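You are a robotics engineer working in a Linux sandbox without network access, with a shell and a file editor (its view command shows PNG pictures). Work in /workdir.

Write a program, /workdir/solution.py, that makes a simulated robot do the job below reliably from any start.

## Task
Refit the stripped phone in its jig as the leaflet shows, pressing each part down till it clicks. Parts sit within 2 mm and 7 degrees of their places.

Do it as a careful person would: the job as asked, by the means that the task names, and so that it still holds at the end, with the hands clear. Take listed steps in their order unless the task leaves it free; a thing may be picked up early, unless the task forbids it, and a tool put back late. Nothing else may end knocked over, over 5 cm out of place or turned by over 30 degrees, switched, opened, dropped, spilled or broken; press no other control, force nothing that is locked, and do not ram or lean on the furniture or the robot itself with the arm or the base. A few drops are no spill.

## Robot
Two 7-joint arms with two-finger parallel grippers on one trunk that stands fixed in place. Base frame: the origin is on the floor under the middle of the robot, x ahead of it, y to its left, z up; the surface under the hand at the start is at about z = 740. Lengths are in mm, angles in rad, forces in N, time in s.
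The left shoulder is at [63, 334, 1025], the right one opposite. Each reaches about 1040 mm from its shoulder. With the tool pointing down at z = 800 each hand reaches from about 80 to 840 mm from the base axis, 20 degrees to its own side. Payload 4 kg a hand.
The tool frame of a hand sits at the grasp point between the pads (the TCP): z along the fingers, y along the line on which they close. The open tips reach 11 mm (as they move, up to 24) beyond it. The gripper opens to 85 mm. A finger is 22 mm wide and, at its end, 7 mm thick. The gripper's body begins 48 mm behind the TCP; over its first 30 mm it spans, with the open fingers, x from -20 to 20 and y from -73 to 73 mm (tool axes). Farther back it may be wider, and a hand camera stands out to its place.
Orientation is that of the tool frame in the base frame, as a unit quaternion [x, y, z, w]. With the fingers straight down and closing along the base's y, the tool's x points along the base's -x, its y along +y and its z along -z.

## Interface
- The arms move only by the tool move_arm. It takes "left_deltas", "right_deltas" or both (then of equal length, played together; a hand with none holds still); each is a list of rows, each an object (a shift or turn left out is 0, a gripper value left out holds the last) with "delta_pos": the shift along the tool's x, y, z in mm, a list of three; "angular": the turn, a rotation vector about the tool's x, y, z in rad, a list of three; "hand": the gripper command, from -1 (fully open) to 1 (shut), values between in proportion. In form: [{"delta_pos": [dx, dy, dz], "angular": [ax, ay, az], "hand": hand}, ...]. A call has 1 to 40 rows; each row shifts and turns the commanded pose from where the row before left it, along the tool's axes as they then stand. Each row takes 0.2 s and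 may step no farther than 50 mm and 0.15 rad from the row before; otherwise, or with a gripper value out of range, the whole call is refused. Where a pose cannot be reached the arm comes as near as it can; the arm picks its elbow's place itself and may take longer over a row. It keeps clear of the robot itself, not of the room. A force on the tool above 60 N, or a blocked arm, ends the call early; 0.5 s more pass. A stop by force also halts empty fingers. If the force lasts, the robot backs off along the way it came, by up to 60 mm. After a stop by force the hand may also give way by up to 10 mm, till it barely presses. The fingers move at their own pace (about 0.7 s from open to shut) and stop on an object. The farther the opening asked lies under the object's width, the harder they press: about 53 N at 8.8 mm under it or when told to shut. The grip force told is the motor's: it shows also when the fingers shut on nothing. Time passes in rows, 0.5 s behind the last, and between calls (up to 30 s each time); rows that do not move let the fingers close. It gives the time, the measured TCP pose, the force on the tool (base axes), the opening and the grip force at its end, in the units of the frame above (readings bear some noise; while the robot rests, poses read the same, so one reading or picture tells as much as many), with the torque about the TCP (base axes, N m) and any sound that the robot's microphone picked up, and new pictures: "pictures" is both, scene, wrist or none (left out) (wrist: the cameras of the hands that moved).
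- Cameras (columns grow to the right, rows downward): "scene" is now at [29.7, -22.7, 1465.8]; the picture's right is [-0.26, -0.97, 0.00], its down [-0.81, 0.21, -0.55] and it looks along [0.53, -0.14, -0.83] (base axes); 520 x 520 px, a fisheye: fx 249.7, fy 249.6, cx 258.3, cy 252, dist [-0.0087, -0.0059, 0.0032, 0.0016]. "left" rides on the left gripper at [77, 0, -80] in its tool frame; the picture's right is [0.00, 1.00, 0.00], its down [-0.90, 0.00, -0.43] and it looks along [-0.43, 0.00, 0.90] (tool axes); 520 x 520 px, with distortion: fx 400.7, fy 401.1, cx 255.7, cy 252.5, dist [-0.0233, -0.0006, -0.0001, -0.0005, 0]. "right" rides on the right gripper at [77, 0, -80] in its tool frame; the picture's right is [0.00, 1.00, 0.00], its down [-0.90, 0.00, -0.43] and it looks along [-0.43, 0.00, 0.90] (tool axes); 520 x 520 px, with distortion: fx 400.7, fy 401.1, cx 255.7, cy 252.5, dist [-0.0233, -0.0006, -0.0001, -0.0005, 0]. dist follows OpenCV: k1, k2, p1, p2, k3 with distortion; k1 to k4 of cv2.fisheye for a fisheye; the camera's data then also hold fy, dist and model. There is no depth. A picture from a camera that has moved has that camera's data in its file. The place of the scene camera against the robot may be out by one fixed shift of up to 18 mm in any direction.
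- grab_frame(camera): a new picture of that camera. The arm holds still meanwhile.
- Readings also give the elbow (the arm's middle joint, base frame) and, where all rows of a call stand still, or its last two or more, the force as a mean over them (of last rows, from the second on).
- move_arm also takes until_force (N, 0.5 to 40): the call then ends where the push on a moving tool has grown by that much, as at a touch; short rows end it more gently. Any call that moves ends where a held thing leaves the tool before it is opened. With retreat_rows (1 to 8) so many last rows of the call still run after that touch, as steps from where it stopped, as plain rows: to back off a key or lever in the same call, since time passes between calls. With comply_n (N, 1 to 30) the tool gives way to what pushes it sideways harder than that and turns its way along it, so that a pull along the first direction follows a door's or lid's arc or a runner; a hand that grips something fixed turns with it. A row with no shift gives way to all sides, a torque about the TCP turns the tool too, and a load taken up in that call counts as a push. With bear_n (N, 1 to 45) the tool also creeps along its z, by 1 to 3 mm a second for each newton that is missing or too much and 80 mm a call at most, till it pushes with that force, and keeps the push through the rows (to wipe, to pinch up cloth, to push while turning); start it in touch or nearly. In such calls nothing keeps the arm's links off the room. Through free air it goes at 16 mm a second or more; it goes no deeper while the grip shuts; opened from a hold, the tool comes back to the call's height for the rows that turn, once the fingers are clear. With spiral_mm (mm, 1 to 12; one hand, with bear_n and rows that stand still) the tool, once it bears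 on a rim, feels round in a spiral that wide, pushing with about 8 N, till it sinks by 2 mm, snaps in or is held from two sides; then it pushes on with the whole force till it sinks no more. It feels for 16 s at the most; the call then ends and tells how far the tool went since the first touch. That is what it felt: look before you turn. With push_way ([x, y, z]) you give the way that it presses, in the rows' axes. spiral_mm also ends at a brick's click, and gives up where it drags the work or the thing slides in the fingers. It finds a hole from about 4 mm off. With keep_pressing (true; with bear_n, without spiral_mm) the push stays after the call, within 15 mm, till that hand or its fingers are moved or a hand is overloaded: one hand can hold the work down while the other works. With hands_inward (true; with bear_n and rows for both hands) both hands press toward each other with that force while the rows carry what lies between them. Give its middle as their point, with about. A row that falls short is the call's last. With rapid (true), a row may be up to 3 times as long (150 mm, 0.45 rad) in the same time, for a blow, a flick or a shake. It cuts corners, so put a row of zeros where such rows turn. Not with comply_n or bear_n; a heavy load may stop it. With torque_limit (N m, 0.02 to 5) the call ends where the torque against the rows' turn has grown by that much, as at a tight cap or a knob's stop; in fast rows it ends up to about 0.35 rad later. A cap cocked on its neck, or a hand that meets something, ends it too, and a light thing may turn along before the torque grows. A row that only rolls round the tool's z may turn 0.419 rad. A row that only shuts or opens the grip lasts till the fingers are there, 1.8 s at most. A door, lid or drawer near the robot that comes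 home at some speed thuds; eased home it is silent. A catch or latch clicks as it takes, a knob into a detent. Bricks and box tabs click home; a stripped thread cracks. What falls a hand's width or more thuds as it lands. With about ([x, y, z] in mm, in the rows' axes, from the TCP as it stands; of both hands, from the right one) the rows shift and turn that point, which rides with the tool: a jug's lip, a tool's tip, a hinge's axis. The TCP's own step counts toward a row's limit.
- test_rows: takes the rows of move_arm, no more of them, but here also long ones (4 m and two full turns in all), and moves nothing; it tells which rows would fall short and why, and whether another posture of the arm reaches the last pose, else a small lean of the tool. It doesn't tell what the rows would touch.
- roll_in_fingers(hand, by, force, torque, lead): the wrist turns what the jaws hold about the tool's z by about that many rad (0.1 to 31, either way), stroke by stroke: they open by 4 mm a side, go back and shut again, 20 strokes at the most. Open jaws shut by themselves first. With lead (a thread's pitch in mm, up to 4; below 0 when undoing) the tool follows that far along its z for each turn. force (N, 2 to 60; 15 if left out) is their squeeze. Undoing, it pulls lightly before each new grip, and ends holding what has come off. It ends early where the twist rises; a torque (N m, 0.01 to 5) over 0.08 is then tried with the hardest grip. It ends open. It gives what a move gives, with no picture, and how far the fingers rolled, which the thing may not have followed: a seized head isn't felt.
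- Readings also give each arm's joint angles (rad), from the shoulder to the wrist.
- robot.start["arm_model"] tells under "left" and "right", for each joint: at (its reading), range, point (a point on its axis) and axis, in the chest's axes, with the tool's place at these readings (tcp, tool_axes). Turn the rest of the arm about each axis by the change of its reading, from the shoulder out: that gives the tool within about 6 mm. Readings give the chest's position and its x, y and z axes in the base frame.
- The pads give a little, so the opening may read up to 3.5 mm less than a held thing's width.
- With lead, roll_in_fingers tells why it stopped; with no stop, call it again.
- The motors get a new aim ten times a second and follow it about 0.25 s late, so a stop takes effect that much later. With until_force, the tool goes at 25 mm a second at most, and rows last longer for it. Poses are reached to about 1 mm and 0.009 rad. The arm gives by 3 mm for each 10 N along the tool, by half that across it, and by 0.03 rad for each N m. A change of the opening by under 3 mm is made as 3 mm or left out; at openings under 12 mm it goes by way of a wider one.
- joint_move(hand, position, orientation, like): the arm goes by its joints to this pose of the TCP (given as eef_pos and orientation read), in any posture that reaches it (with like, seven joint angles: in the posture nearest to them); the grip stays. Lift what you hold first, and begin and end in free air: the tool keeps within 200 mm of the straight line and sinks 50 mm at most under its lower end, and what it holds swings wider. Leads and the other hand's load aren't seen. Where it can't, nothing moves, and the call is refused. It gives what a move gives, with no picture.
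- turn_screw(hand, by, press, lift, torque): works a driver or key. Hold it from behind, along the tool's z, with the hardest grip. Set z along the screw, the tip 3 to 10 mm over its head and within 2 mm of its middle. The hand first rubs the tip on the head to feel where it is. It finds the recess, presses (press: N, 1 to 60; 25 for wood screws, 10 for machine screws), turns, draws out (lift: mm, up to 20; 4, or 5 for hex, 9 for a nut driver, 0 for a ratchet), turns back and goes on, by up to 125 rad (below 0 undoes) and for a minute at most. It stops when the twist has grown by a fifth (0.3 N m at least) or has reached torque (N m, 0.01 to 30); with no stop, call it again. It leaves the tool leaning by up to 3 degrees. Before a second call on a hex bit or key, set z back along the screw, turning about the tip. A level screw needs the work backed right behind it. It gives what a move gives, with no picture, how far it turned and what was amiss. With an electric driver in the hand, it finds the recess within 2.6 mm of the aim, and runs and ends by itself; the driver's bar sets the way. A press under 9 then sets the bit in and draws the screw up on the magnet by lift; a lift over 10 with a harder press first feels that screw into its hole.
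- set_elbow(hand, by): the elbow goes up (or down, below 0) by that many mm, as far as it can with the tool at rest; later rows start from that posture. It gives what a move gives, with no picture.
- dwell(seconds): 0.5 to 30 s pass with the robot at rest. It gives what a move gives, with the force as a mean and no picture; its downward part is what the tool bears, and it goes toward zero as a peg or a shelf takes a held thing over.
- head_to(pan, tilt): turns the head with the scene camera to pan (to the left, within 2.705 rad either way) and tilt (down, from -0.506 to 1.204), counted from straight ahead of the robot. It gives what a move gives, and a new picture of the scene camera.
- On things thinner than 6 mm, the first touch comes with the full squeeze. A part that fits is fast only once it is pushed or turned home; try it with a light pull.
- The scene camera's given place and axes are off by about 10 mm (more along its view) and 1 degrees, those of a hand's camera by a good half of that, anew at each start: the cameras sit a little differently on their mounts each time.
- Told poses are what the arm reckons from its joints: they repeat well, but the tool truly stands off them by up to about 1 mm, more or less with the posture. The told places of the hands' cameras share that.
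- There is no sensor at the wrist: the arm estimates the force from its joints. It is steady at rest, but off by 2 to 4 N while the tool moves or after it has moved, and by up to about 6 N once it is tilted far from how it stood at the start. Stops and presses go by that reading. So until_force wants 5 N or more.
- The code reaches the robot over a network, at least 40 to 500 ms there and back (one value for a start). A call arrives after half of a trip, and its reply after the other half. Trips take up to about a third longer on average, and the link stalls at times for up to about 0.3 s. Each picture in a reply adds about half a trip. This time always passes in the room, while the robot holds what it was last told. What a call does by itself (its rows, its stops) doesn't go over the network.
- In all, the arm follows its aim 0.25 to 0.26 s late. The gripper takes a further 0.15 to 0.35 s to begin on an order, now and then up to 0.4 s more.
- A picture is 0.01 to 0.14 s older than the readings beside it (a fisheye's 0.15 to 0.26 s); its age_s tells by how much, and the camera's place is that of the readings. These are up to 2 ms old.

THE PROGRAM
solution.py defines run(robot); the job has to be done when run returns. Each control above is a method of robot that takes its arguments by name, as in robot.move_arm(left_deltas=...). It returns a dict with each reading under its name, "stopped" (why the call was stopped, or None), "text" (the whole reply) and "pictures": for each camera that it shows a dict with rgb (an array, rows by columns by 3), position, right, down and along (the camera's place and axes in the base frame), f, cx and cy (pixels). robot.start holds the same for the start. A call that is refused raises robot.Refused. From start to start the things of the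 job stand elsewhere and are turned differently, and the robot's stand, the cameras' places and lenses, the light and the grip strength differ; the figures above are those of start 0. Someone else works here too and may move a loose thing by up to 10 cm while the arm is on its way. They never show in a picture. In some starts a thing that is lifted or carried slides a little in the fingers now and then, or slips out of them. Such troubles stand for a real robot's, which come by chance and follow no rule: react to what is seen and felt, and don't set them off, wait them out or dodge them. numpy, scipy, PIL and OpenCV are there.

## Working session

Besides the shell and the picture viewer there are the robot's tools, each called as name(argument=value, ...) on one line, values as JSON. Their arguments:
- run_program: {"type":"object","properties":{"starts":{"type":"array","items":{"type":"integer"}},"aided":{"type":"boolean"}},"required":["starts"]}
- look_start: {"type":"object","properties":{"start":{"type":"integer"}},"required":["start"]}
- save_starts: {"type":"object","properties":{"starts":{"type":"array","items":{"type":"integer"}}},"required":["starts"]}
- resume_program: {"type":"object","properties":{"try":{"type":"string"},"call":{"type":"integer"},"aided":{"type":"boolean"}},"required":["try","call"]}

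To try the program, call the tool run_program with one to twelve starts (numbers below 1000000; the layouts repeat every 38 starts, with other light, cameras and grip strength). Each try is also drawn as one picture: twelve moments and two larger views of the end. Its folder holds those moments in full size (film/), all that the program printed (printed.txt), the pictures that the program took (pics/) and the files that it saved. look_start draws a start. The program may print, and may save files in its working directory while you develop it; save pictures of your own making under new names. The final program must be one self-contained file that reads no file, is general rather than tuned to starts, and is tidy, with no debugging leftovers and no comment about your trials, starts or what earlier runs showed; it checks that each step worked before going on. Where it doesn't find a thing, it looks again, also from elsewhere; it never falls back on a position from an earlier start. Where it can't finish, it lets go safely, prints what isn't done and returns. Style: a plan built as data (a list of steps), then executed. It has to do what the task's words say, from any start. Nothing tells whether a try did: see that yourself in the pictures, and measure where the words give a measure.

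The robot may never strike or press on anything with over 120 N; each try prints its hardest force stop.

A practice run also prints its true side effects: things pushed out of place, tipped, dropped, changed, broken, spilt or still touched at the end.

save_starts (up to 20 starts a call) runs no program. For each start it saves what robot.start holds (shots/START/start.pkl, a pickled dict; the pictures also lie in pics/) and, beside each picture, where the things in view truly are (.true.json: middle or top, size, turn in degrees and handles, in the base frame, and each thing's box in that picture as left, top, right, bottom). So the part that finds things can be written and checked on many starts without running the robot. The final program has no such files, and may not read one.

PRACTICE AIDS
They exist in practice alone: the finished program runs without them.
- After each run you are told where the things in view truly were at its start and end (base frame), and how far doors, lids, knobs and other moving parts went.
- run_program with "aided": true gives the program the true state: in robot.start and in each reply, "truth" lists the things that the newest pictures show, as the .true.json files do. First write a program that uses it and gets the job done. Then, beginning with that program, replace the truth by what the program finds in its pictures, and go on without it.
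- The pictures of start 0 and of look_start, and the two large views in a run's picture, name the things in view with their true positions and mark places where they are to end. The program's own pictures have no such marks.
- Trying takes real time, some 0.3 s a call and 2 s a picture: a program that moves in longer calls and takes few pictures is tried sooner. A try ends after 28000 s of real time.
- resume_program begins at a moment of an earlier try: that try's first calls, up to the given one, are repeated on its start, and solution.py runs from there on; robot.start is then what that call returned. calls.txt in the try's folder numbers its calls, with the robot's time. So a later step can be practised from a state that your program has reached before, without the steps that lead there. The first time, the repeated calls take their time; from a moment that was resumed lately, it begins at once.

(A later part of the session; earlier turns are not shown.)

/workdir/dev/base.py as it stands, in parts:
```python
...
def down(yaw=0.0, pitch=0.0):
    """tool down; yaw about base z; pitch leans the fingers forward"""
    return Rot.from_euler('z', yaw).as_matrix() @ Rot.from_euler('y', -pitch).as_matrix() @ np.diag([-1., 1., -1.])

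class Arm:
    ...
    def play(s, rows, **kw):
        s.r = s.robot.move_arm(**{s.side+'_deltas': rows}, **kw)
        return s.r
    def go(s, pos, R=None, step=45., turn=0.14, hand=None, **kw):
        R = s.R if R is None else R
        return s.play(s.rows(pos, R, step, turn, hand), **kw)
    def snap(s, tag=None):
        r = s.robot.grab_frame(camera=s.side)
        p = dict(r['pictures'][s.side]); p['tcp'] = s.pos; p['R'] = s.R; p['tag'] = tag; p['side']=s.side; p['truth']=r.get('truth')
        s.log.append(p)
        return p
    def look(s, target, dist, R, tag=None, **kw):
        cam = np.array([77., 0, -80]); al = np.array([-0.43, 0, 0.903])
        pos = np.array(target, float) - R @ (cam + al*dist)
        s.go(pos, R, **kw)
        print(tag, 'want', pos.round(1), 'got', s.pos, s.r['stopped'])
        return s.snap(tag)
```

View /tmp/a.png

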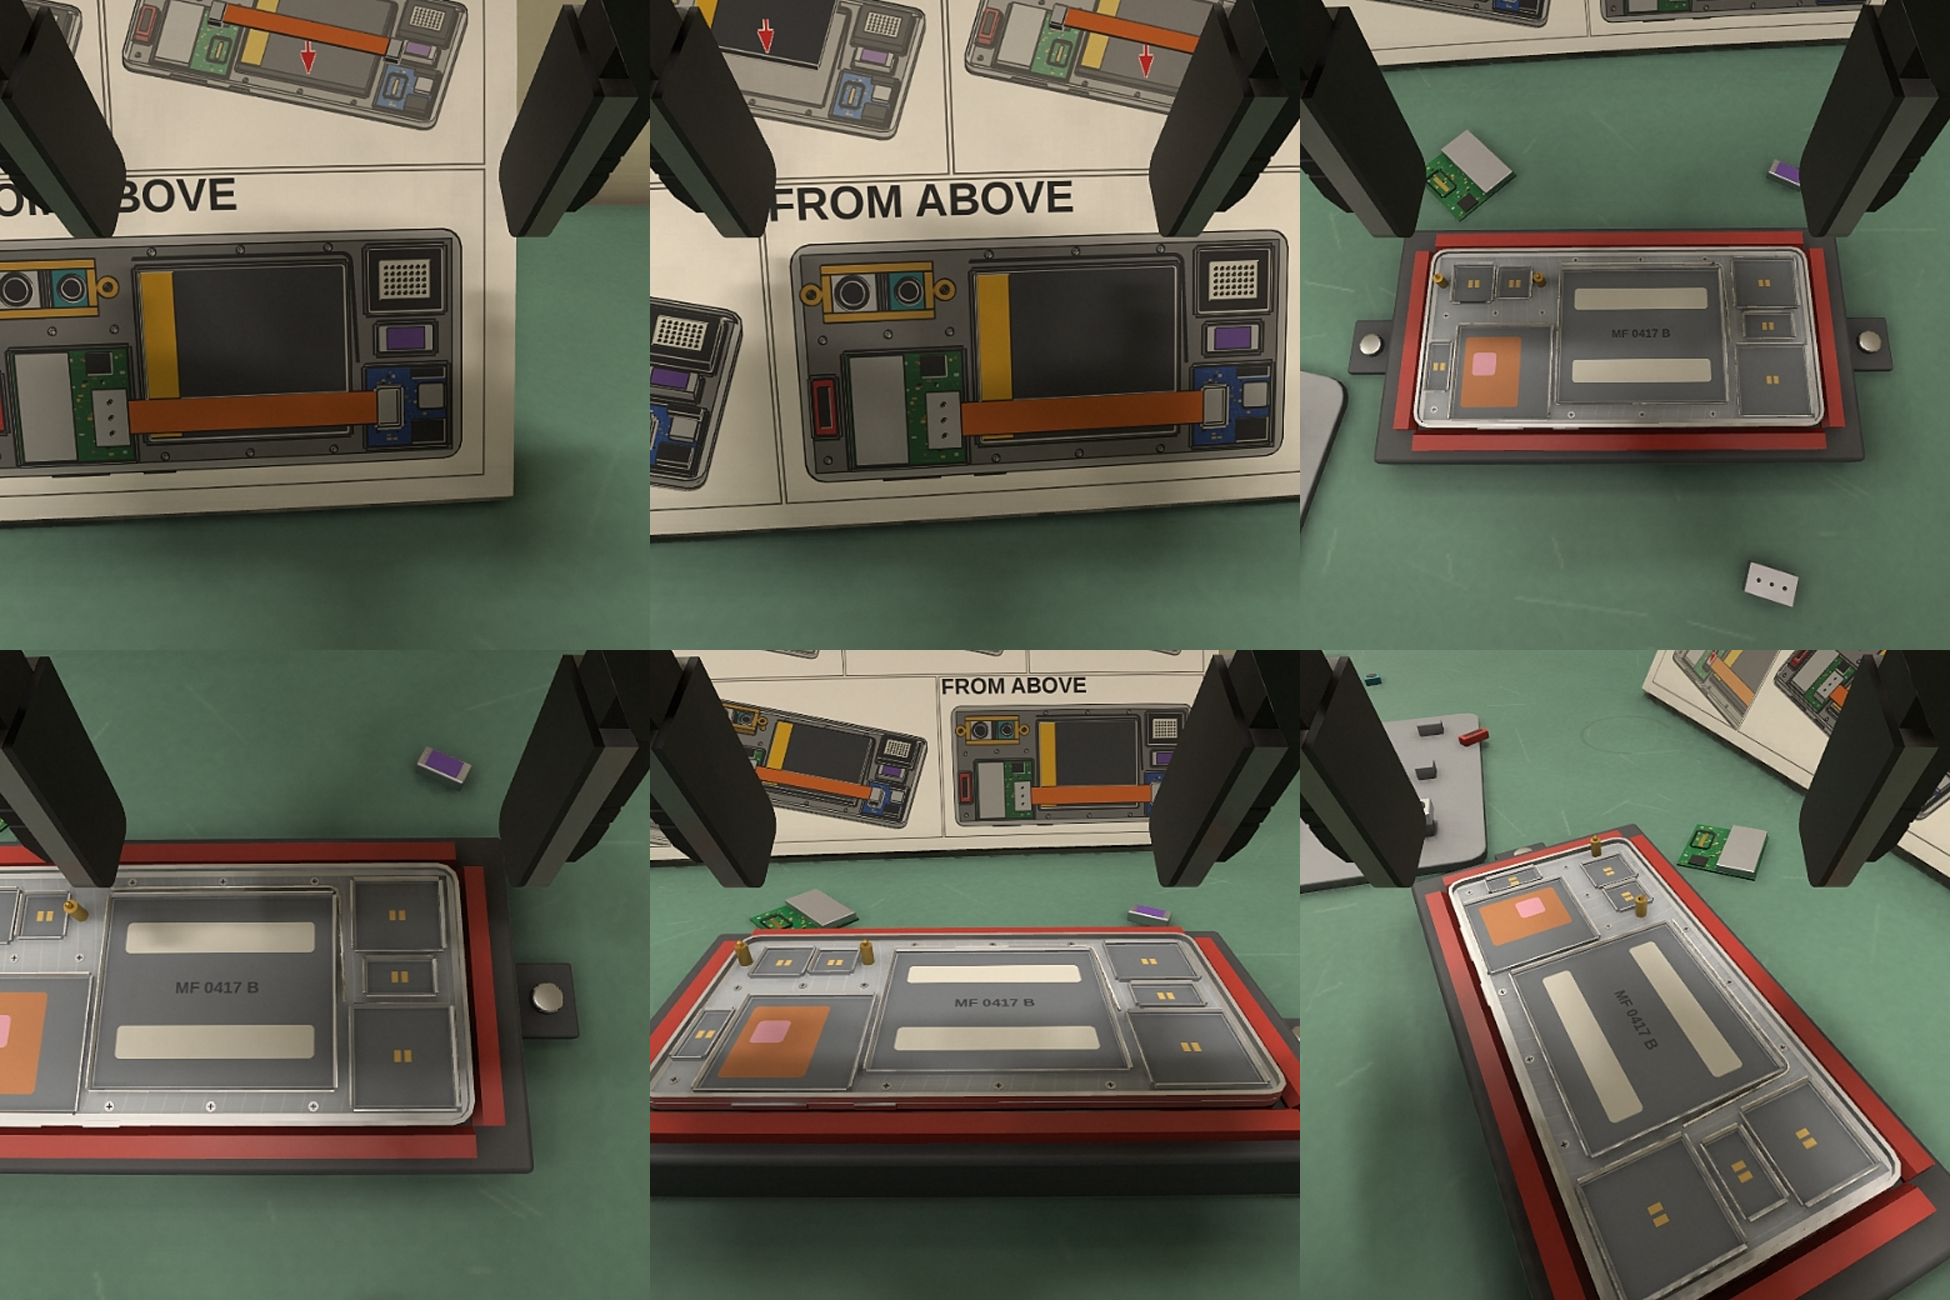

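View /tmp/b.png

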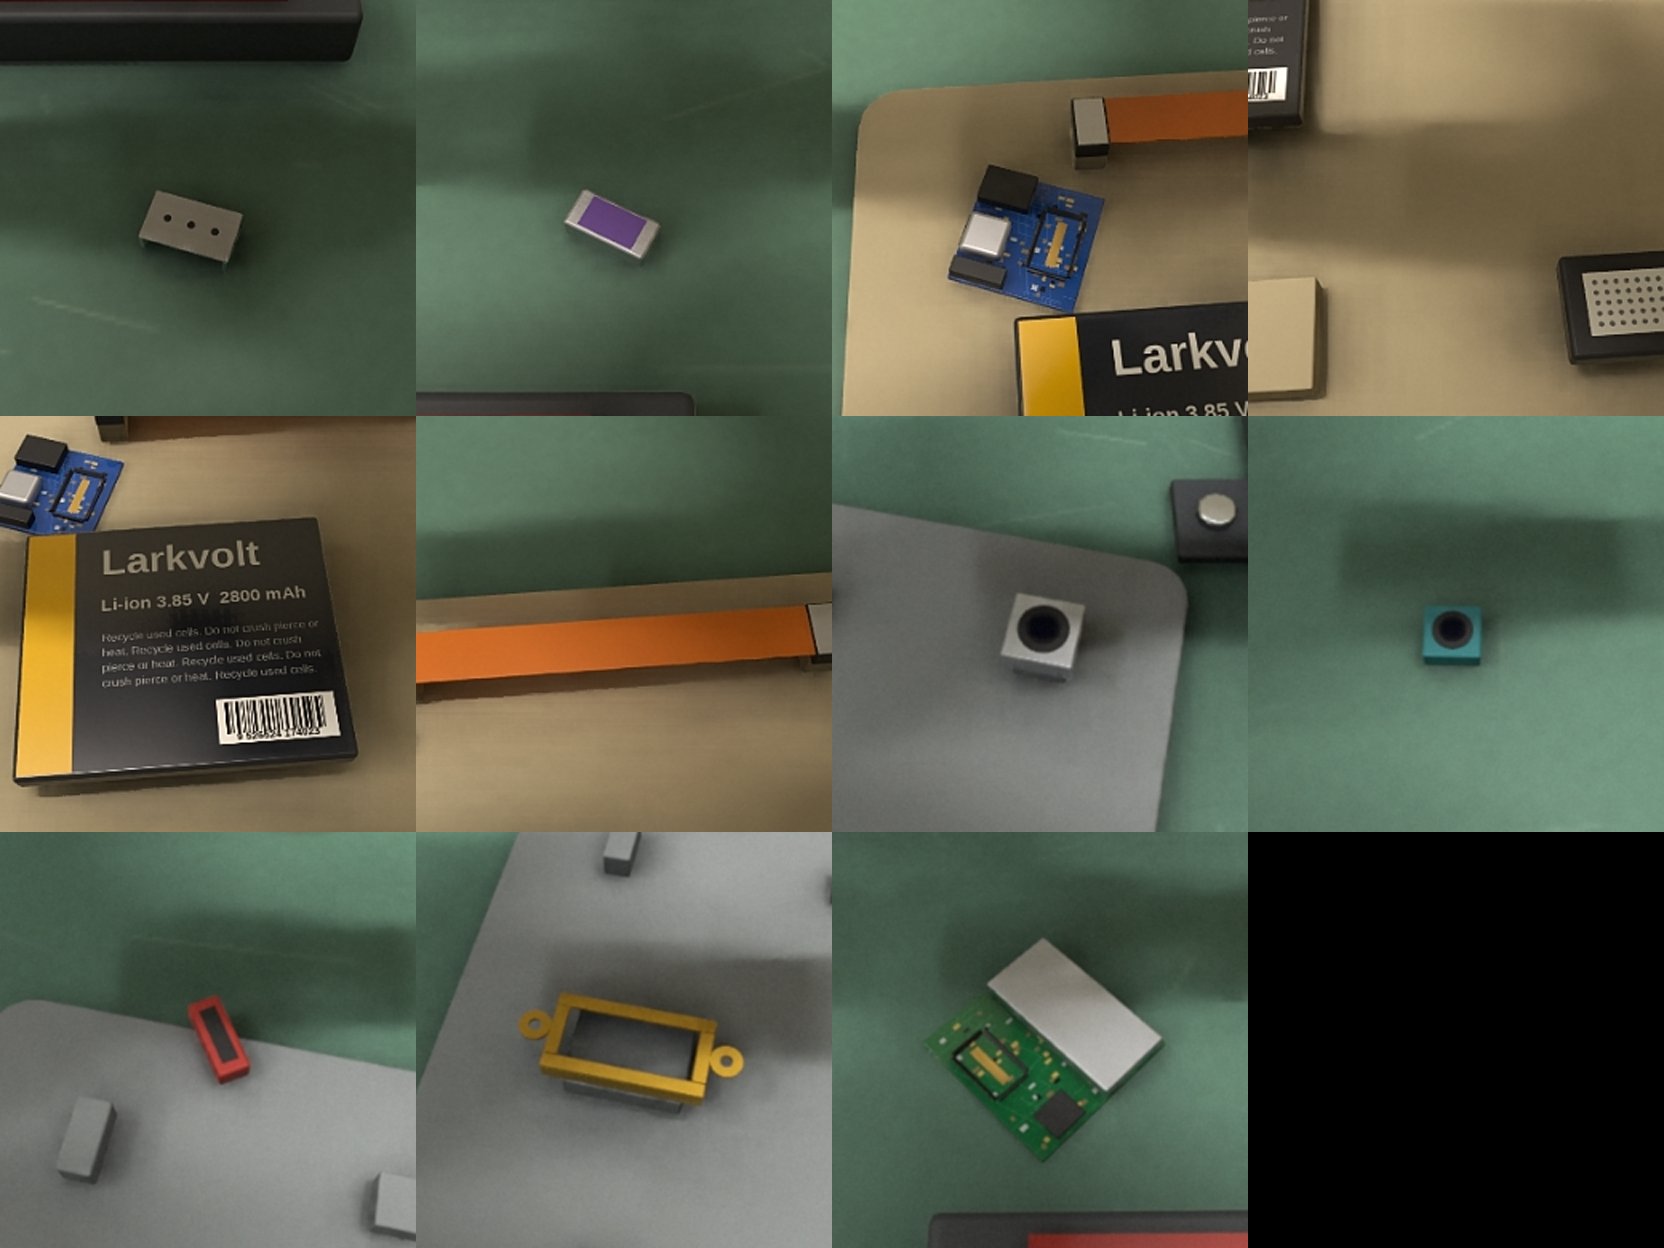

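View /workdir/runs/005_start8/film.png

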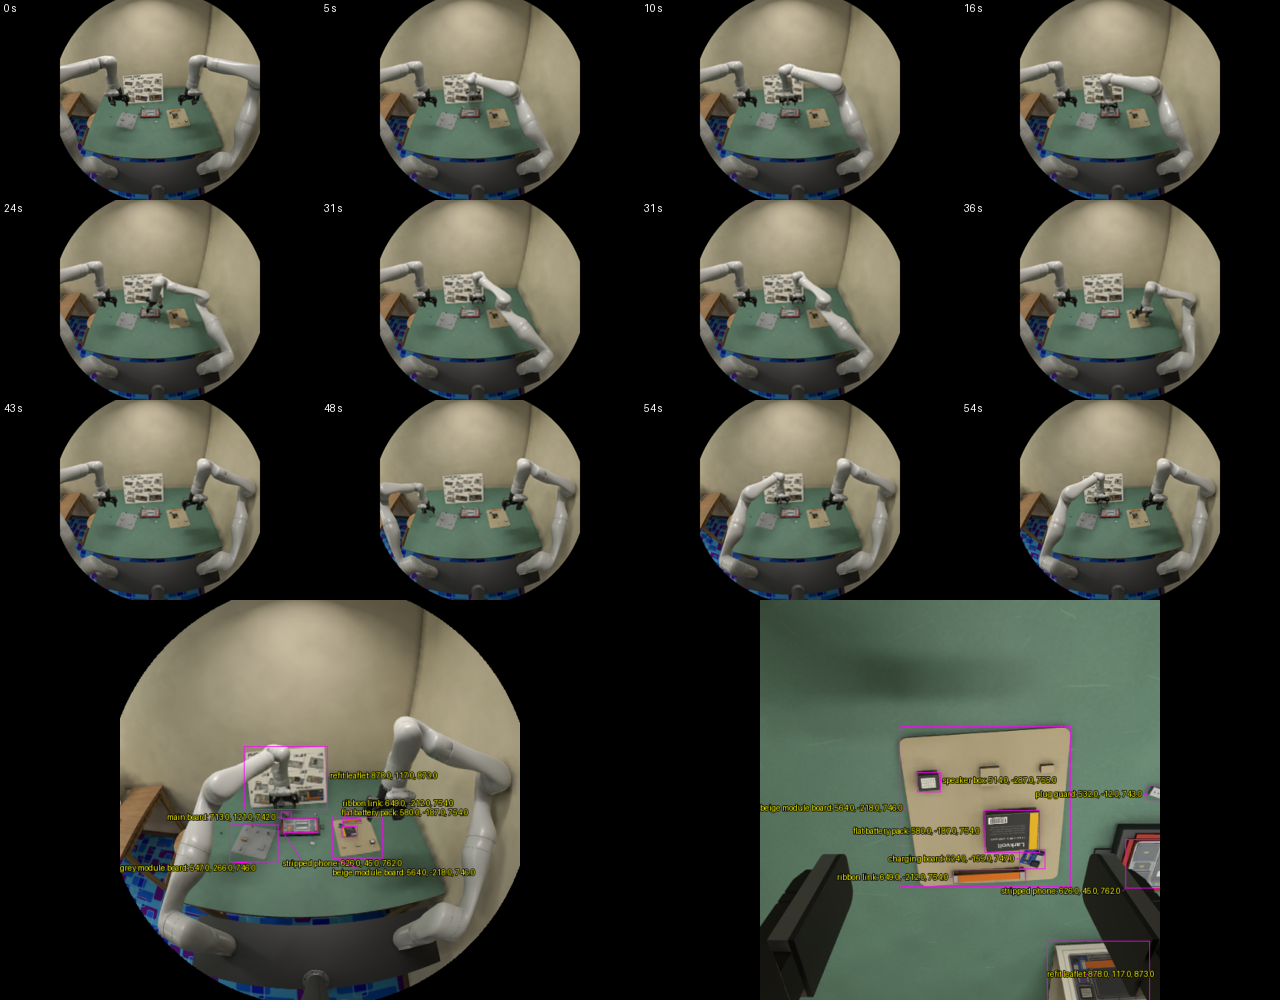

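```bash
cd /workdir; cat > dev/e3.py <<'EOF'
def run(robot):
    log=[]
    R=Arm(robot,'right',log); L=Arm(robot,'left',log)
    def st(A,tag):
        r=A.r;s=A.side
        print(tag,A.pos,r[s+'_orientation'],'j',r[s+'_joint angles'],'e',r[s+'_elbow'],'F',r[s+'_contact_force'],'op',r[s+'_opening'],'t',r['time'],r['stopped'])
    L.go([450,380,1000],down())
    R.go([450,-100,850],down()); st(R,'a')
    for k in range(3):
        R.play([{}]); st(R,'still')
    for k in range(4):
        R.play([{'delta_pos':[0.3,0,0]}]); st(R,'x+.3')
    for k in range(4):
        R.play([{'delta_pos':[0,0,-0.3]}]); st(R,'z-.3')
    for k in range(3):
        R.play([{'delta_pos':[0,1,0]}]); st(R,'y+1')
    for k in range(4):
        R.go([450,-100,850],down()); st(R,'corr')
    for h in (-1,-0.6,-0.2,0.2,0.5,0.7,0.8,0.9,1,0.5,-1):
        R.play([{'hand':h}]); st(R,f'hand{h}'); R.snap(f'hand{h}')
    print(R.r['text'])
    ph=np.array([626,45,762.])
    yaw=0
    print('rolls')
    for y,pit,d,off in [(0,0,190,(0,0)),(0,0.3,150,(0,-40)),(0,0.3,150,(0,40)),(0,-0.15,130,(0,-45)),(0,-0.1,125,(0,0)),(0,0,125,(0,45)),
                (-0.8,0,180,(0,0)),(-1.57,0,190,(0,0)),(-1.57,0,125,(0,40)),(-1.57,-0.3,125,(0,40)),(-1.57,-0.3,125,(0,-20)),(-1.57,0,125,(0,-55)),(-1.57,0.3,140,(0,-30)),
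                (-2.4,0,180,(0,0)),(-3.14,0,190,(0,0)),(-3.14,-0.4,130,(0,-45)),(-3.14,-0.4,130,(0,0)),(-3.14,-0.4,130,(0,45)),(-3.14,0,130,(0,45)),(-3.14,0,130,(0,-45)),
                (-4.0,0,180,(0,0)),(-4.7,0,190,(0,0)),(-4.7,0,130,(0,40)),(-4.7,0,130,(0,-40))]:
        R.look(ph+[*off,0],d,down(y,pit),f'ph{y}'); st(R,'   ')
    R.r=robot.set_elbow(hand='right',by=200); st(R,'elbow'); print(R.r['text'])
    R.go([480,-100,850],down(-3.5)); st(R,'a')
    R.go([480,-100,850],down(-1.57)); st(R,'a')
    for h in (1,0.2,-0.4,-1):
        R.go([480,-100,775],down(-1.57),hand=h); st(R,'a'); R.play([{},{},{}]); st(R,'a')
        R.play([{'delta_pos':[0,0,1]}]*30,until_force=6); st(R,f'touch{h}')
        R.play([{},{},{}]); st(R,'rest')
        for k in range(3):
            R.play([{'delta_pos':[0,0,1]},{},{},{}]); st(R,' deeper')
        R.snap(f'touch{h}')
        R.go([480,-100,775],down(-1.57))
    pickle.dump(log,open('log.pkl','wb'))
EOF
cat dev/base.py dev/e3.py > solution.py
```

```text
(no output)
```

run_program(starts=[8], aided=true)

```text
start 8: the program ran to its end; ended at 143 s after 129 calls; force stops 0; side effects: none; picture: runs/006_start8/film.png
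truly, at the start (base frame, mm): large camera middle [587.0, 195.0, 755.0], turned -103.0 degrees; small camera middle [590.0, 453.0, 743.0], turned 88.0 degrees; earpiece middle [635.0, 287.0, 747.0], turned -68.0 degrees; camera clamp middle [552.0, 311.0, 755.0], turned -103.0 degrees; main board middle [713.0, 121.0, 742.0], turned 134.0 degrees; plug guard middle [532.0, -12.0, 743.0], turned -17.0 degrees; buzzer motor middle [711.0, -36.0, 742.0], turned 62.0 degrees; charging board middle [624.0, -155.0, 747.0], turned 74.0 degrees; speaker box middle [514.0, -287.0, 755.0], turned -86.0 degrees; flat battery pack middle [580.0, -187.0, 754.0], turned -86.0 degrees; ribbon link middle [649.0, -212.0, 754.0], turned -86.0 degrees; beige module board middle [564.0, -218.0, 746.0], turned -86.0 degrees; grey module board middle [547.0, 266.0, 746.0], turned -103.0 degrees; stripped phone middle [626.0, 45.0, 762.0], turned -90.0 degrees; refit leaflet middle [878.0, 117.0, 873.0], turned -86.0 degrees
truly, at the end (base frame, mm): large camera middle [587.0, 195.0, 755.0], turned -103.0 degrees; small camera middle [590.0, 453.0, 743.0], turned 88.0 degrees; earpiece middle [635.0, 287.0, 747.0], turned -68.0 degrees; camera clamp middle [552.0, 311.0, 755.0], turned -103.0 degrees; main board middle [713.0, 121.0, 742.0], turned 134.0 degrees; plug guard middle [532.0, -12.0, 743.0], turned -17.0 degrees; buzzer motor middle [711.0, -36.0, 742.0], turned 62.0 degrees; flat battery pack middle [580.0, -187.0, 754.0], turned -86.0 degrees; beige module board middle [564.0, -218.0, 746.0], turned -86.0 degrees; stripped phone middle [626.0, 45.0, 762.0], turned -90.0 degrees; grey module board middle [547.0, 266.0, 746.0], turned -103.0 degrees; refit leaflet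 middle [878.0, 117.0, 873.0], turned -86.0 degrees
 0.321] e [405.1, -347.0, 1264.9] F [2.3, 0.1, -1.8] op 60.0 t 116.2 None
touch-0.4 [ 480.  -100.1  758.9] [0.705, 0.709, 0.0, -0.001] j [-0.012, 0.997, -0.871, 1.717, 0.949, 0.909, 0.305] e [411.1, -342.0, 1257.0] F [0.2, 0.2, 0.8] op 60.0 t 120.6 stopped in row 19 (right hand): the force on the tool changed by as much as was asked; the commanded pose now lies on the row's line, as far along as the tool got
rest [ 480.  -100.1  758.9] [0.705, 0.709, 0.0, -0.001] j [-0.012, 0.997, -0.873, 1.717, 0.949, 0.909, 0.305] e [411.1, -342.0, 1257.0] F [0.3, 0.2, 0.8] op 60.0 t 121.9 None
 deeper [ 479.9 -100.1  758.8] [0.706, 0.708, 0.001, -0.001] j [-0.01, 0.997, -0.871, 1.719, 0.951, 0.908, 0.302] e [409.9, -342.1, 1257.8] F [-0.3, 0.0, 2.8] op 60.0 t 123.3 None
 deeper [ 480.  -100.1  758.8] [0.706, 0.708, 0.001, -0.001] j [-0.01, 0.997, -0.871, 1.719, 0.949, 0.908, 0.302] e [411.2, -341.0, 1257.1] F [-0.4, -0.4, 4.9] op 60.0 t 124.8 None
 deeper [ 480.1 -100.1  758.7] [0.706, 0.708, -0.001, -0.001] j [-0.01, 0.997, -0.871, 1.717, 0.949, 0.908, 0.304] e [410.9, -342.2, 1256.9] F [-0.9, -0.7, 7.0] op 60.5 t 126.2 None
a [ 480.5 -100.1  775.1] [0.708, 0.706, 0.002, 0.002] j [-0.017, 0.965, -0.885, 1.717, 0.925, 0.927, 0.309] e [403.1, -344.1, 1267.9] F [0.9, 0.2, 0.3] op 84.9 t 128.8 None
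a [ 480.4 -100.1  774.9] [0.708, 0.706, 0.002, 0.002] j [-0.017, 0.965, -0.885, 1.717, 0.925, 0.927, 0.309] e [403.1, -344.1, 1267.9] F [0.9, 0.2, 0.4] op 84.9 t 130.0 None
touch-1 [ 480.6 -100.3  750.9] [0.708, 0.706, 0.001, 0.001] j [0.0, 1.002, -0.846, 1.724, 0.958, 0.883, 0.288] e [412.0, -338.0, 1255.8] F [2.4, 0.2, 2.7] op 85.1 t 136.2 stopped in row 28 (right hand): the force on the tool changed by as much as was asked; the commanded pose now lies on the row's line, as far along as the tool got
rest [ 480.7 -100.3  751. ] [0.708, 0.706, 0.002, 0.002] j [0.0, 1.0, -0.846, 1.724, 0.96, 0.881, 0.286] e [411.9, -337.1, 1255.8] F [1.9, 0.3, 2.2] op 85.1 t 137.4 None
 deeper [ 480.8 -100.3  750.8] [0.708, 0.706, 0.001, 0.001] j [0.0, 1.002, -0.846, 1.723, 0.958, 0.883, 0.29] e [412.0, -337.9, 1255.1] F [2.6, 0.3, 4.0] op 85.1 t 138.9 None
 deeper [ 480.8 -100.3  750.6] [0.708, 0.706, 0.0, 0.0] j [0.0, 1.004, -0.848, 1.721, 0.955, 0.885, 0.291] e [412.0, -337.9, 1255.1] F [2.3, 0.1, 6.1] op 85.6 t 140.3 None
 deeper [ 480.8 -100.3  750.6] [0.708, 0.706, 0.0, 0.0] j [0.0, 1.004, -0.848, 1.721, 0.955, 0.885, 0.291] e [412.0, -337.9, 1255.1] F [1.7, -0.4, 8.6] op 85.6 t 141.8 None
```

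```bash
cd /workdir; grep -v '^ph' runs/006_start8/printed.txt | cut -c1-210 | awk 'NR<=26 || NR>44' | head -100
```

```text
a [449.3 -99.4 849.4] [-0.002, 1.0, 0.0, 0.001] j [-0.016, 0.766, -0.89, 1.751, 0.71, 0.979, 1.986] e [347.9, -342.0, 1330.9] F [1.7, -1.1, 0.6] op 85.1 t 3.2 None
still [449.6 -99.8 849.8] [-0.001, 1.0, 0.001, 0.001] j [-0.019, 0.766, -0.892, 1.752, 0.709, 0.977, 1.986] e [348.0, -343.1, 1330.9] F [1.7, -1.1, 0.7] op 85.1 t 4.0 None
still [449.6 -99.8 849.8] [-0.001, 1.0, 0.0, 0.001] j [-0.019, 0.766, -0.892, 1.752, 0.709, 0.977, 1.986] e [348.0, -343.1, 1330.9] F [1.7, -1.2, 0.7] op 85.1 t 4.8 None
still [449.6 -99.8 849.7] [-0.001, 1.0, 0.0, 0.001] j [-0.019, 0.766, -0.892, 1.752, 0.709, 0.977, 1.986] e [348.0, -343.1, 1330.9] F [1.7, -1.2, 0.7] op 85.1 t 5.7 None
x+.3 [449.6 -99.8 849.8] [-0.001, 1.0, 0.0, 0.001] j [-0.019, 0.766, -0.892, 1.752, 0.709, 0.977, 1.986] e [348.0, -343.1, 1330.9] F [1.6, -1.1, 0.5] op 85.1 t 6.5 None
x+.3 [449.6 -99.8 849.7] [-0.001, 1.0, 0.0, 0.001] j [-0.019, 0.766, -0.892, 1.752, 0.709, 0.977, 1.986] e [348.0, -343.1, 1330.9] F [1.8, -1.2, 0.6] op 85.1 t 7.3 None
x+.3 [448.8 -99.6 850.1] [-0.001, 1.0, 0.001, 0.001] j [-0.017, 0.764, -0.892, 1.754, 0.709, 0.976, 1.984] e [348.0, -343.1, 1332.1] F [2.1, -1.2, 0.7] op 85.1 t 8.2 None
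x+.3 [448.8 -99.7 850.1] [-0.001, 1.0, 0.0, 0.001] j [-0.017, 0.764, -0.892, 1.754, 0.709, 0.976, 1.984] e [348.0, -343.1, 1332.1] F [2.1, -1.2, 0.6] op 85.1 t 9.0 None
z-.3 [448.8 -99.7 850.1] [-0.001, 1.0, 0.0, 0.001] j [-0.017, 0.764, -0.892, 1.754, 0.709, 0.976, 1.984] e [348.0, -343.1, 1332.1] F [2.2, -1.2, 0.6] op 85.1 t 9.9 None
z-.3 [448.7 -99.9 851. ] [-0.001, 1.0, 0.0, 0.001] j [-0.019, 0.763, -0.894, 1.754, 0.707, 0.979, 1.986] e [347.0, -343.0, 1332.0] F [1.8, -0.7, -0.6] op 85.1 t 10.7 None
z-.3 [448.7 -99.9 850.9] [-0.001, 1.0, 0.0, 0.001] j [-0.019, 0.763, -0.894, 1.754, 0.707, 0.979, 1.986] e [347.0, -343.0, 1332.0] F [1.7, -0.7, -0.6] op 85.1 t 11.6 None
z-.3 [448.7 -99.9 850.9] [-0.001, 1.0, 0.0, 0.001] j [-0.019, 0.763, -0.894, 1.754, 0.707, 0.979, 1.986] e [347.0, -343.0, 1332.0] F [1.9, -0.7, -0.7] op 85.1 t 12.4 None
y+1 [448.9 -98.7 850.9] [-0.001, 1.0, 0.0, 0.001] j [-0.016, 0.764, -0.894, 1.752, 0.707, 0.979, 1.984] e [347.0, -342.2, 1332.0] F [2.6, -1.2, -0.6] op 85.1 t 13.2 None
y+1 [448.8 -97.7 850.8] [-0.001, 1.0, 0.0, 0.001] j [-0.014, 0.764, -0.892, 1.749, 0.707, 0.981, 1.984] e [348.0, -341.8, 1331.9] F [2.7, -1.4, -0.2] op 85.1 t 14.2 None
y+1 [448.9 -97.  850.9] [-0.001, 1.0, 0.0, 0.001] j [-0.01, 0.766, -0.892, 1.747, 0.707, 0.981, 1.983] e [347.8, -340.8, 1331.1] F [2.1, -2.0, -0.1] op 85.1 t 15.0 None
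corr [449.5 -99.3 850.5] [-0.001, 1.0, 0.001, 0.001] j [-0.017, 0.766, -0.894, 1.751, 0.709, 0.979, 1.988] e [348.1, -342.9, 1332.1] F [1.0, -0.3, 0.2] op 85.1 t 15.9 None
corr [ 450.4 -100.6  849.6] [0.003, 1.0, 0.001, -0.003] j [-0.021, 0.771, -0.892, 1.745, 0.703, 0.984, 1.99] e [349.1, -343.9, 1330.1] F [0.4, 0.3, -0.4] op 85.1 t 16.7 None
corr [450.3 -99.3 850.7] [-0.003, 1.0, 0.0, 0.003] j [-0.017, 0.764, -0.892, 1.751, 0.71, 0.979, 1.988] e [348.1, -343.0, 1332.0] F [1.0, 0.0, -0.7] op 85.1 t 17.6 None
corr [ 449.4 -100.5  850. ] [0.002, 1.0, 0.0, -0.002] j [-0.021, 0.768, -0.892, 1.749, 0.703, 0.981, 1.988] e [348.9, -344.0, 1330.8] F [1.6, 0.8, 0.2] op 85.1 t 18.4 None
hand-1 [ 449.4 -100.5  849.9] [0.002, 1.0, 0.0, -0.003] j [-0.021, 0.768, -0.892, 1.749, 0.703, 0.981, 1.988] e [348.9, -344.0, 1330.8] F [1.6, 0.7, 0.3] op 85.1 t 19.2 None
hand-0.6 [ 449.4 -100.5  850. ] [0.002, 1.0, 0.0, -0.002] j [-0.021, 0.768, -0.892, 1.749, 0.703, 0.981, 1.988] e [348.9, -344.0, 1330.8] F [1.5, 0.7, 0.3] op 68.1 t 20.7 None
hand-0.2 [ 449.4 -100.5  849.9] [0.002, 1.0, 0.0, -0.002] j [-0.021, 0.768, -0.892, 1.749, 0.703, 0.981, 1.988] e [348.9, -344.0, 1330.8] F [1.5, 0.8, 0.3] op 51.3 t 22.3 None
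hand0.2 [ 449.4 -100.5  849.9] [0.002, 1.0, 0.0, -0.002] j [-0.021, 0.768, -0.892, 1.749, 0.703, 0.981, 1.988] e [348.9, -344.0, 1330.8] F [1.4, 0.8, 0.2] op 34.0 t 23.9 None
hand0.5 [ 449.4 -100.5  850. ] [0.002, 1.0, 0.0, -0.002] j [-0.021, 0.768, -0.892, 1.749, 0.703, 0.981, 1.988] e [348.9, -344.0, 1330.8] F [1.4, 0.8, 0.2] op 21.2 t 25.4 None
hand0.7 [ 449.4 -100.5  849.9] [0.002, 1.0, 0.0, -0.002] j [-0.021, 0.768, -0.892, 1.749, 0.703, 0.981, 1.988] e [348.9, -344.0, 1330.8] F [1.4, 0.8, 0.2] op 13.1 t 26.8 None
hand0.8 [ 449.4 -100.5  850. ] [0.002, 1.0, 0.0, -0.002] j [-0.021, 0.768, -0.892, 1.749, 0.703, 0.981, 1.988] e [348.9, -344.0, 1330.8] F [1.4, 0.8, 0.1] op 8.5 t 28.0 None
right_moment: [-0.19, 0.29, 0.0]
right_opening: 85.1
right_grip_force: 0.1
right_joint angles: [-0.021, 0.768, -0.892, 1.749, 0.703, 0.981, 1.988]
right_elbow: [348.9, -344.0, 1330.8]
right joints allow a turn about the tool's z of: [6.283, -1.396]
chest position: [-0.0, -0.0, 1024.8]
chest axes: [[1.0, 0.0, 0.0], [0.0, 1.0, 0.0], [0.0, 0.0, 1.0]]
head pan, tilt: [-0.073, 0.742]
rolls
    [620.9  45.3 852. ] [0.002, 1.0, -0.001, -0.004] j [0.382, 1.173, -0.791, 0.682, 0.714, 1.468, 2.288] e [421.0, -192.9, 1191.9] F [0.1, -0.6, -0.5] op 85.1 t 37.1 None
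    [622.4   4.5 819.7] [-0.002, 0.988, 0.0, 0.156] j [0.286, 0.977, -0.675, 1.314, 0.97, 0.932, 1.911] e [394.0, -239.0, 1264.0] F [1.5, 2.4, 1.7] op 85.1 t 38.6 None
    [622.   84.5 819.6] [-0.001, 0.989, 0.0, 0.149] j [0.449, 1.077, -0.672, 1.058, 0.929, 1.066, 1.944] e [394.9, -175.9, 1228.1] F [1.3, -0.8, -0.8] op 85.1 t 40.6 None
    [6.518e+02 6.000e-01 7.946e+02] [0.0, 0.997, 0.004, -0.079] j [0.375, 1.379, -0.794, 0.333, 0.679, 1.653, 2.529] e [445.9, -186.0, 1109.9] F [1.3, 0.6, -0.8] op 85.1 t 42.4 None
    [652.4  45.  792.3] [-0.001, 0.999, -0.006, -0.051] j [0.517, 1.445, -0.754, 0.108, 0.7, 1.707, 2.548] e [426.1, -130.0, 1082.1] F [0.5, 1.2, -0.9] op 85.1 t 43.6 None
    [650.4  89.2 795.2] [0.0, 1.0, -0.001, 0.003] j [0.541, 1.381, -0.726, 0.284, 0.716, 1.541, 2.412] e [416.9, -123.2, 1108.2] F [2.4, 0.5, -1.4] op 85.1 t 44.9 None
    [625.1  46.4 843.1] [0.392, 0.92, 0.002, 0.0] j [0.396, 1.164, -0.702, 0.696, 0.642, 1.419, 1.51] e [417.9, -188.1, 1195.2] F [2.9, -0.7, -0.3] op 85.1 t 47.7 None
    [625.4  50.1 853.2] [0.707, 0.707, 0.002, 0.0] j [0.438, 1.14, -0.571, 0.663, 0.52, 1.426, 0.789] e [407.0, -174.0, 1203.9] F [0.5, 0.8, -0.6] op 85.1 t 49.9 None
    [625.9  61.3 795.5] [0.707, 0.707, -0.002, 0.0] j [0.457, 1.22, -0.55, 0.667, 0.527, 1.347, 0.775] e [415.9, -162.1, 1173.2] F [1.4, -1.2, -1.2] op 85.1 t 51.9 None
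    [626.2  52.8 786.6] [0.697, 0.701, 0.107, -0.108] j [0.188, 1.162, -0.735, 1.026, 0.482, 0.967, 0.838] e [439.0, -265.1, 1196.1] F [2.5, 0.7, 1.1] op 85.1 t 53.7 None
    [626.   -6.4 786.3] [0.7, 0.699, 0.103, -0.104] j [0.075, 1.115, -0.735, 1.152, 0.478, 0.925, 0.88] e [436.0, -308.9, 1213.9] F [2.8, 0.4, 2.0] op 85.1 t 55.7 None
    [626. -33. 795.] [0.707, 0.707, 0.001, -0.001] j [0.251, 1.094, -0.586, 1.005, 0.557, 1.18, 0.792] e [422.1, -244.0, 1221.1] F [1.5, 2.3, -1.5] op 85.1 t 57.1 None
    [626.4  12.3 811.6] [0.7, 0.699, -0.103, 0.107] j [0.574, 1.292, -0.435, 0.44, 0.641, 1.653, 0.808] e [402.1, -115.0, 1142.9] F [0.7, 0.2, -3.0] op 85.1 t 58.7 None
    [625.6  45.4 844.8] [0.931, 0.364, -0.003, 0.0] j [0.449, 1.136, -0.492, 0.674, 0.449, 1.405, -0.007] e [404.8, -170.0, 1205.0] F [1.8, -0.1, -1.5] op 85.1 t 61.7 None
    [630.9  44.5 853.8] [1.0, 0.0, 0.001, 0.0] j [0.483, 1.117, -0.358, 0.648, 0.326, 1.41, -0.698] e [397.1, -160.0, 1210.9] F [0.7, 1.4, -2.1] op 85.1 t 63.8 None
    [ 5.921e+02 -4.000e-01  7.879e+02] [0.98, 0.001, 0.198, -0.002] j [0.552, 0.859, -0.202, 1.548, 0.798, 0.559, -1.306] e [333.2, -169.0, 1300.8] F [2.5, 0.4, 0.9] op 85.1 t 65.7 None
    [591.7  45.5 787.4] [0.98, 0.001, 0.197, 0.001] j [0.62, 0.913, -0.215, 1.421, 0.757, 0.651, -1.3] e [334.0, -141.9, 1283.0] F [1.6, 0.5, 0.2] op 85.1 t 67.0 None
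    [592.   89.8 788.2] [0.98, 0.001, 0.199, 0.002] j [0.682, 0.969, -0.222, 1.285, 0.728, 0.738, -1.293] e [332.0, -116.1, 1264.1] F [0.6, -0.8, 0.7] op 85.1 t 68.1 None
    [604.8  89.9 800.3] [1.0, 0.004, 0.001, -0.001] j [0.522, 1.197, -0.487, 0.681, 0.466, 1.33, -0.822] e [402.2, -141.0, 1181.0] F [-0.1, 0.1, -2.2] op 85.1 t 69.6 None
    [604.7  -0.  799. ] [1.0, -0.002, 0.0, 0.001] j [0.351, 1.063, -0.482, 1.014, 0.459, 1.159, -0.798] e [406.0, -209.8, 1232.1] F [1.6, 1.1, -0.5] op 85.1 t 71.7 None
    [626.3  44.8 844.9] [0.909, -0.416, -0.001, -0.002] j [0.485, 1.105, -0.328, 0.702, 0.295, 1.365, -1.557] e [394.0, -159.9, 1216.0] F [-0.3, -0.1, 0.0] op 85.1 t 74.7 None
    [626.1  39.6 852.5] [0.713, -0.701, 0.001, 0.0] j [0.522, 1.077, -0.188, 0.709, 0.171, 1.365, -2.201] e [383.9, -149.9, 1225.0] F [1.6, 0.0, -0.8] op 85.1 t 77.5 None
    [625.3 106.7 799.5] [0.71, -0.704, 0.0, 0.001] j [0.628, 1.286, -0.162, 0.405, 0.157, 1.457, -2.255] e [390.2, -97.2, 1144.3] F [0.5, 0.1, 0.0] op 85.1 t 78.8 None
    [625.8  25.6 799.7] [0.71, -0.704, -0.001, -0.001] j [0.489, 1.103, -0.204, 0.831, 0.192, 1.22, -2.21] e [394.0, -159.2, 1215.0] F [1.6, -0.5, -0.2] op 85.1 t 80.3 None
elbow [625.3  26.  799. ] [0.71, -0.704, -0.001, 0.0] j [0.489, 1.107, -0.204, 0.827, 0.192, 1.223, -2.21] e [393.8, -158.0, 1214.0] F [1.5, -0.5, 0.2] op 85.1 t 81.5 None
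time: 81.5
left_eef_pos: [449.3, 380.1, 1000.0]
left_orientation: [0.0, 1.0, 0.0, 0.001]
left_contact_force: [0.8, 0.2, -0.9]
left_moment: [-0.09, -0.02, 0.04]
left_opening: 85.1
left_grip_force: 0.1
left_joint angles: [-0.794, 0.38, -0.909, 1.703, 0.318, 1.213, 2.948]
left_elbow: [161.1, 443.0, 1417.0]
right_eef_pos: [625.3, 26.0, 799.0]
right_orientation: [0.71, -0.704, -0.001, 0.0]
right_contact_force: [1.5, -0.5, 0.2]
right_moment: [0.13, 0.19, -0.01]
right_opening: 85.1
right_grip_force: 0.0
right_joint angles: [0.489, 1.107, -0.204, 0.827, 0.192, 1.223, -2.21]
right_elbow: [393.8, -158.0, 1214.0]
right hand out of reach, approached as far as the arm can: row 1
chest position: [-0.0, -0.0, 1024.8]
chest axes: [[1.0, 0.0, 0.0], [0.0, 1.0, 0.0], [0.0, 0.0, 1.0]]
head pan, tilt: [-0.073, 0.742]
a [ 480.7 -100.8  850.7] [0.985, -0.175, 0.003, -0.003] j [0.152, 0.686, -0.545, 1.672, 0.433, 0.897, -1.218] e [322.0, -295.9, 1352.1] F [3.0, 1.3, -0.4] op 85.1 t 83.9 None
a [480.  -99.9 849.3] [0.708, 0.707, -0.002, 0.001] j [-0.068, 0.871, -1.002, 1.653, 0.813, 1.093, 0.391] e [377.0, -359.9, 1300.1] F [0.1, 0.8, -0.1] op 85.1 t 87.3 None
a [479.3 -99.9 774.5] [0.708, 0.707, -0.002, -0.001] j [-0.026, 0.981, -0.908, 1.709, 0.935, 0.951, 0.307] e [407.0, -346.9, 1263.1] F [2.0, 0.7, -0.7] op 0.0 t 88.9 None
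a [ 479.4 -100.   774.6] [0.708, 0.707, -0.002, -0.001] j [-0.026, 0.981, -0.908, 1.709, 0.935, 0.951, 0.307] e [407.0, -346.9, 1263.1] F [2.0, 0.8, -0.7] op 0.0 t 90.1 None
touch1 [479.7 -99.9 763.6] [0.708, 0.707, -0.002, -0.001] j [-0.017, 0.997, -0.89, 1.712, 0.949, 0.93, 0.297] e [409.9, -344.0, 1258.0] F [1.2, 1.2, 0.8] op 0.0 t 93.8 stopped in row 15 (right hand): the force 
rest [479.9 -99.7 763.6] [0.708, 0.707, -0.002, -0.001] j [-0.017, 0.997, -0.89, 1.712, 0.949, 0.93, 0.297] e [409.9, -344.0, 1258.0] F [1.3, 1.5, 0.5] op 0.0 t 95.1 None
 deeper [479.9 -99.7 763.5] [0.708, 0.707, -0.002, -0.001] j [-0.017, 0.997, -0.89, 1.712, 0.949, 0.93, 0.297] e [409.9, -344.0, 1258.0] F [1.0, 1.0, 2.9] op 0.0 t 96.5 None
 deeper [479.9 -99.8 763.5] [0.708, 0.707, -0.002, -0.001] j [-0.017, 0.997, -0.89, 1.712, 0.949, 0.929, 0.297] e [409.9, -344.0, 1258.0] F [0.5, 0.7, 4.9] op 0.0 t 97.9 None
 deeper [479.9 -99.8 763.5] [0.708, 0.707, -0.001, 0.0] j [-0.017, 0.997, -0.89, 1.714, 0.949, 0.929, 0.297] e [409.9, -344.0, 1258.0] F [0.0, 0.3, 7.0] op 0.0 t 99.4 None
a [ 479.6 -100.5  775.6] [0.705, 0.709, 0.001, -0.002] j [-0.031, 0.976, -0.906, 1.714, 0.93, 0.942, 0.319] e [404.8, -347.9, 1265.1] F [1.0, -0.1, -3.3] op 34.0 t 102.0 None
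a [ 479.6 -100.4  775.5] [0.705, 0.709, 0.001, -0.002] j [-0.031, 0.976, -0.906, 1.714, 0.93, 0.942, 0.319] e [404.8, -347.9, 1265.1] F [1.1, -0.1, -3.2] op 34.0 t 103.2 None
touch0.2 [ 480.1 -100.9  763.1] [0.705, 0.709, 0.001, -0.002] j [-0.021, 0.993, -0.885, 1.717, 0.949, 0.918, 0.307] e [410.1, -344.9, 1259.1] F [1.7, 0.5, -0.2] op 34.0 t 107.0 stopped in row 15 (right hand): t
rest [ 480.1 -100.9  763.1] [0.705, 0.709, 0.001, -0.002] j [-0.021, 0.993, -0.885, 1.717, 0.948, 0.918, 0.307] e [410.1, -344.9, 1259.1] F [1.7, 0.5, -0.3] op 34.0 t 108.2 None
 deeper [ 480.1 -100.9  763. ] [0.705, 0.709, 0.001, -0.001] j [-0.021, 0.993, -0.885, 1.719, 0.949, 0.918, 0.305] e [410.1, -344.9, 1259.1] F [1.4, 0.3, 1.9] op 34.0 t 109.7 None
 deeper [ 480.1 -100.9  763. ] [0.705, 0.709, 0.001, 0.0] j [-0.019, 0.993, -0.883, 1.719, 0.949, 0.918, 0.305] e [410.1, -344.0, 1259.1] F [0.9, -0.1, 4.0] op 34.0 t 111.1 None
 deeper [ 480.2 -100.9  762.9] [0.705, 0.709, 0.001, 0.0] j [-0.019, 0.993, -0.883, 1.717, 0.949, 0.918, 0.305] e [410.1, -344.0, 1259.1] F [0.5, -0.4, 6.1] op 34.0 t 112.5 None
a [ 479.5 -100.1  774.8] [0.705, 0.709, 0.0, -0.001] j [-0.026, 0.974, -0.899, 1.712, 0.925, 0.941, 0.321] e [405.1, -347.0, 1264.9] F [2.3, 0.1, -1.7] op 60.0 t 114.9 None
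a [ 479.5 -100.1  774.7] [0.705, 0.709, -0.001, -0.002] j [-0.024, 0.974, -0.899, 1.712, 0.925, 0.941, 0.321] e [405.1, -347.0, 1264.9] F [2.3, 0.1, -1.8] op 60.0 t 116.2 None
```

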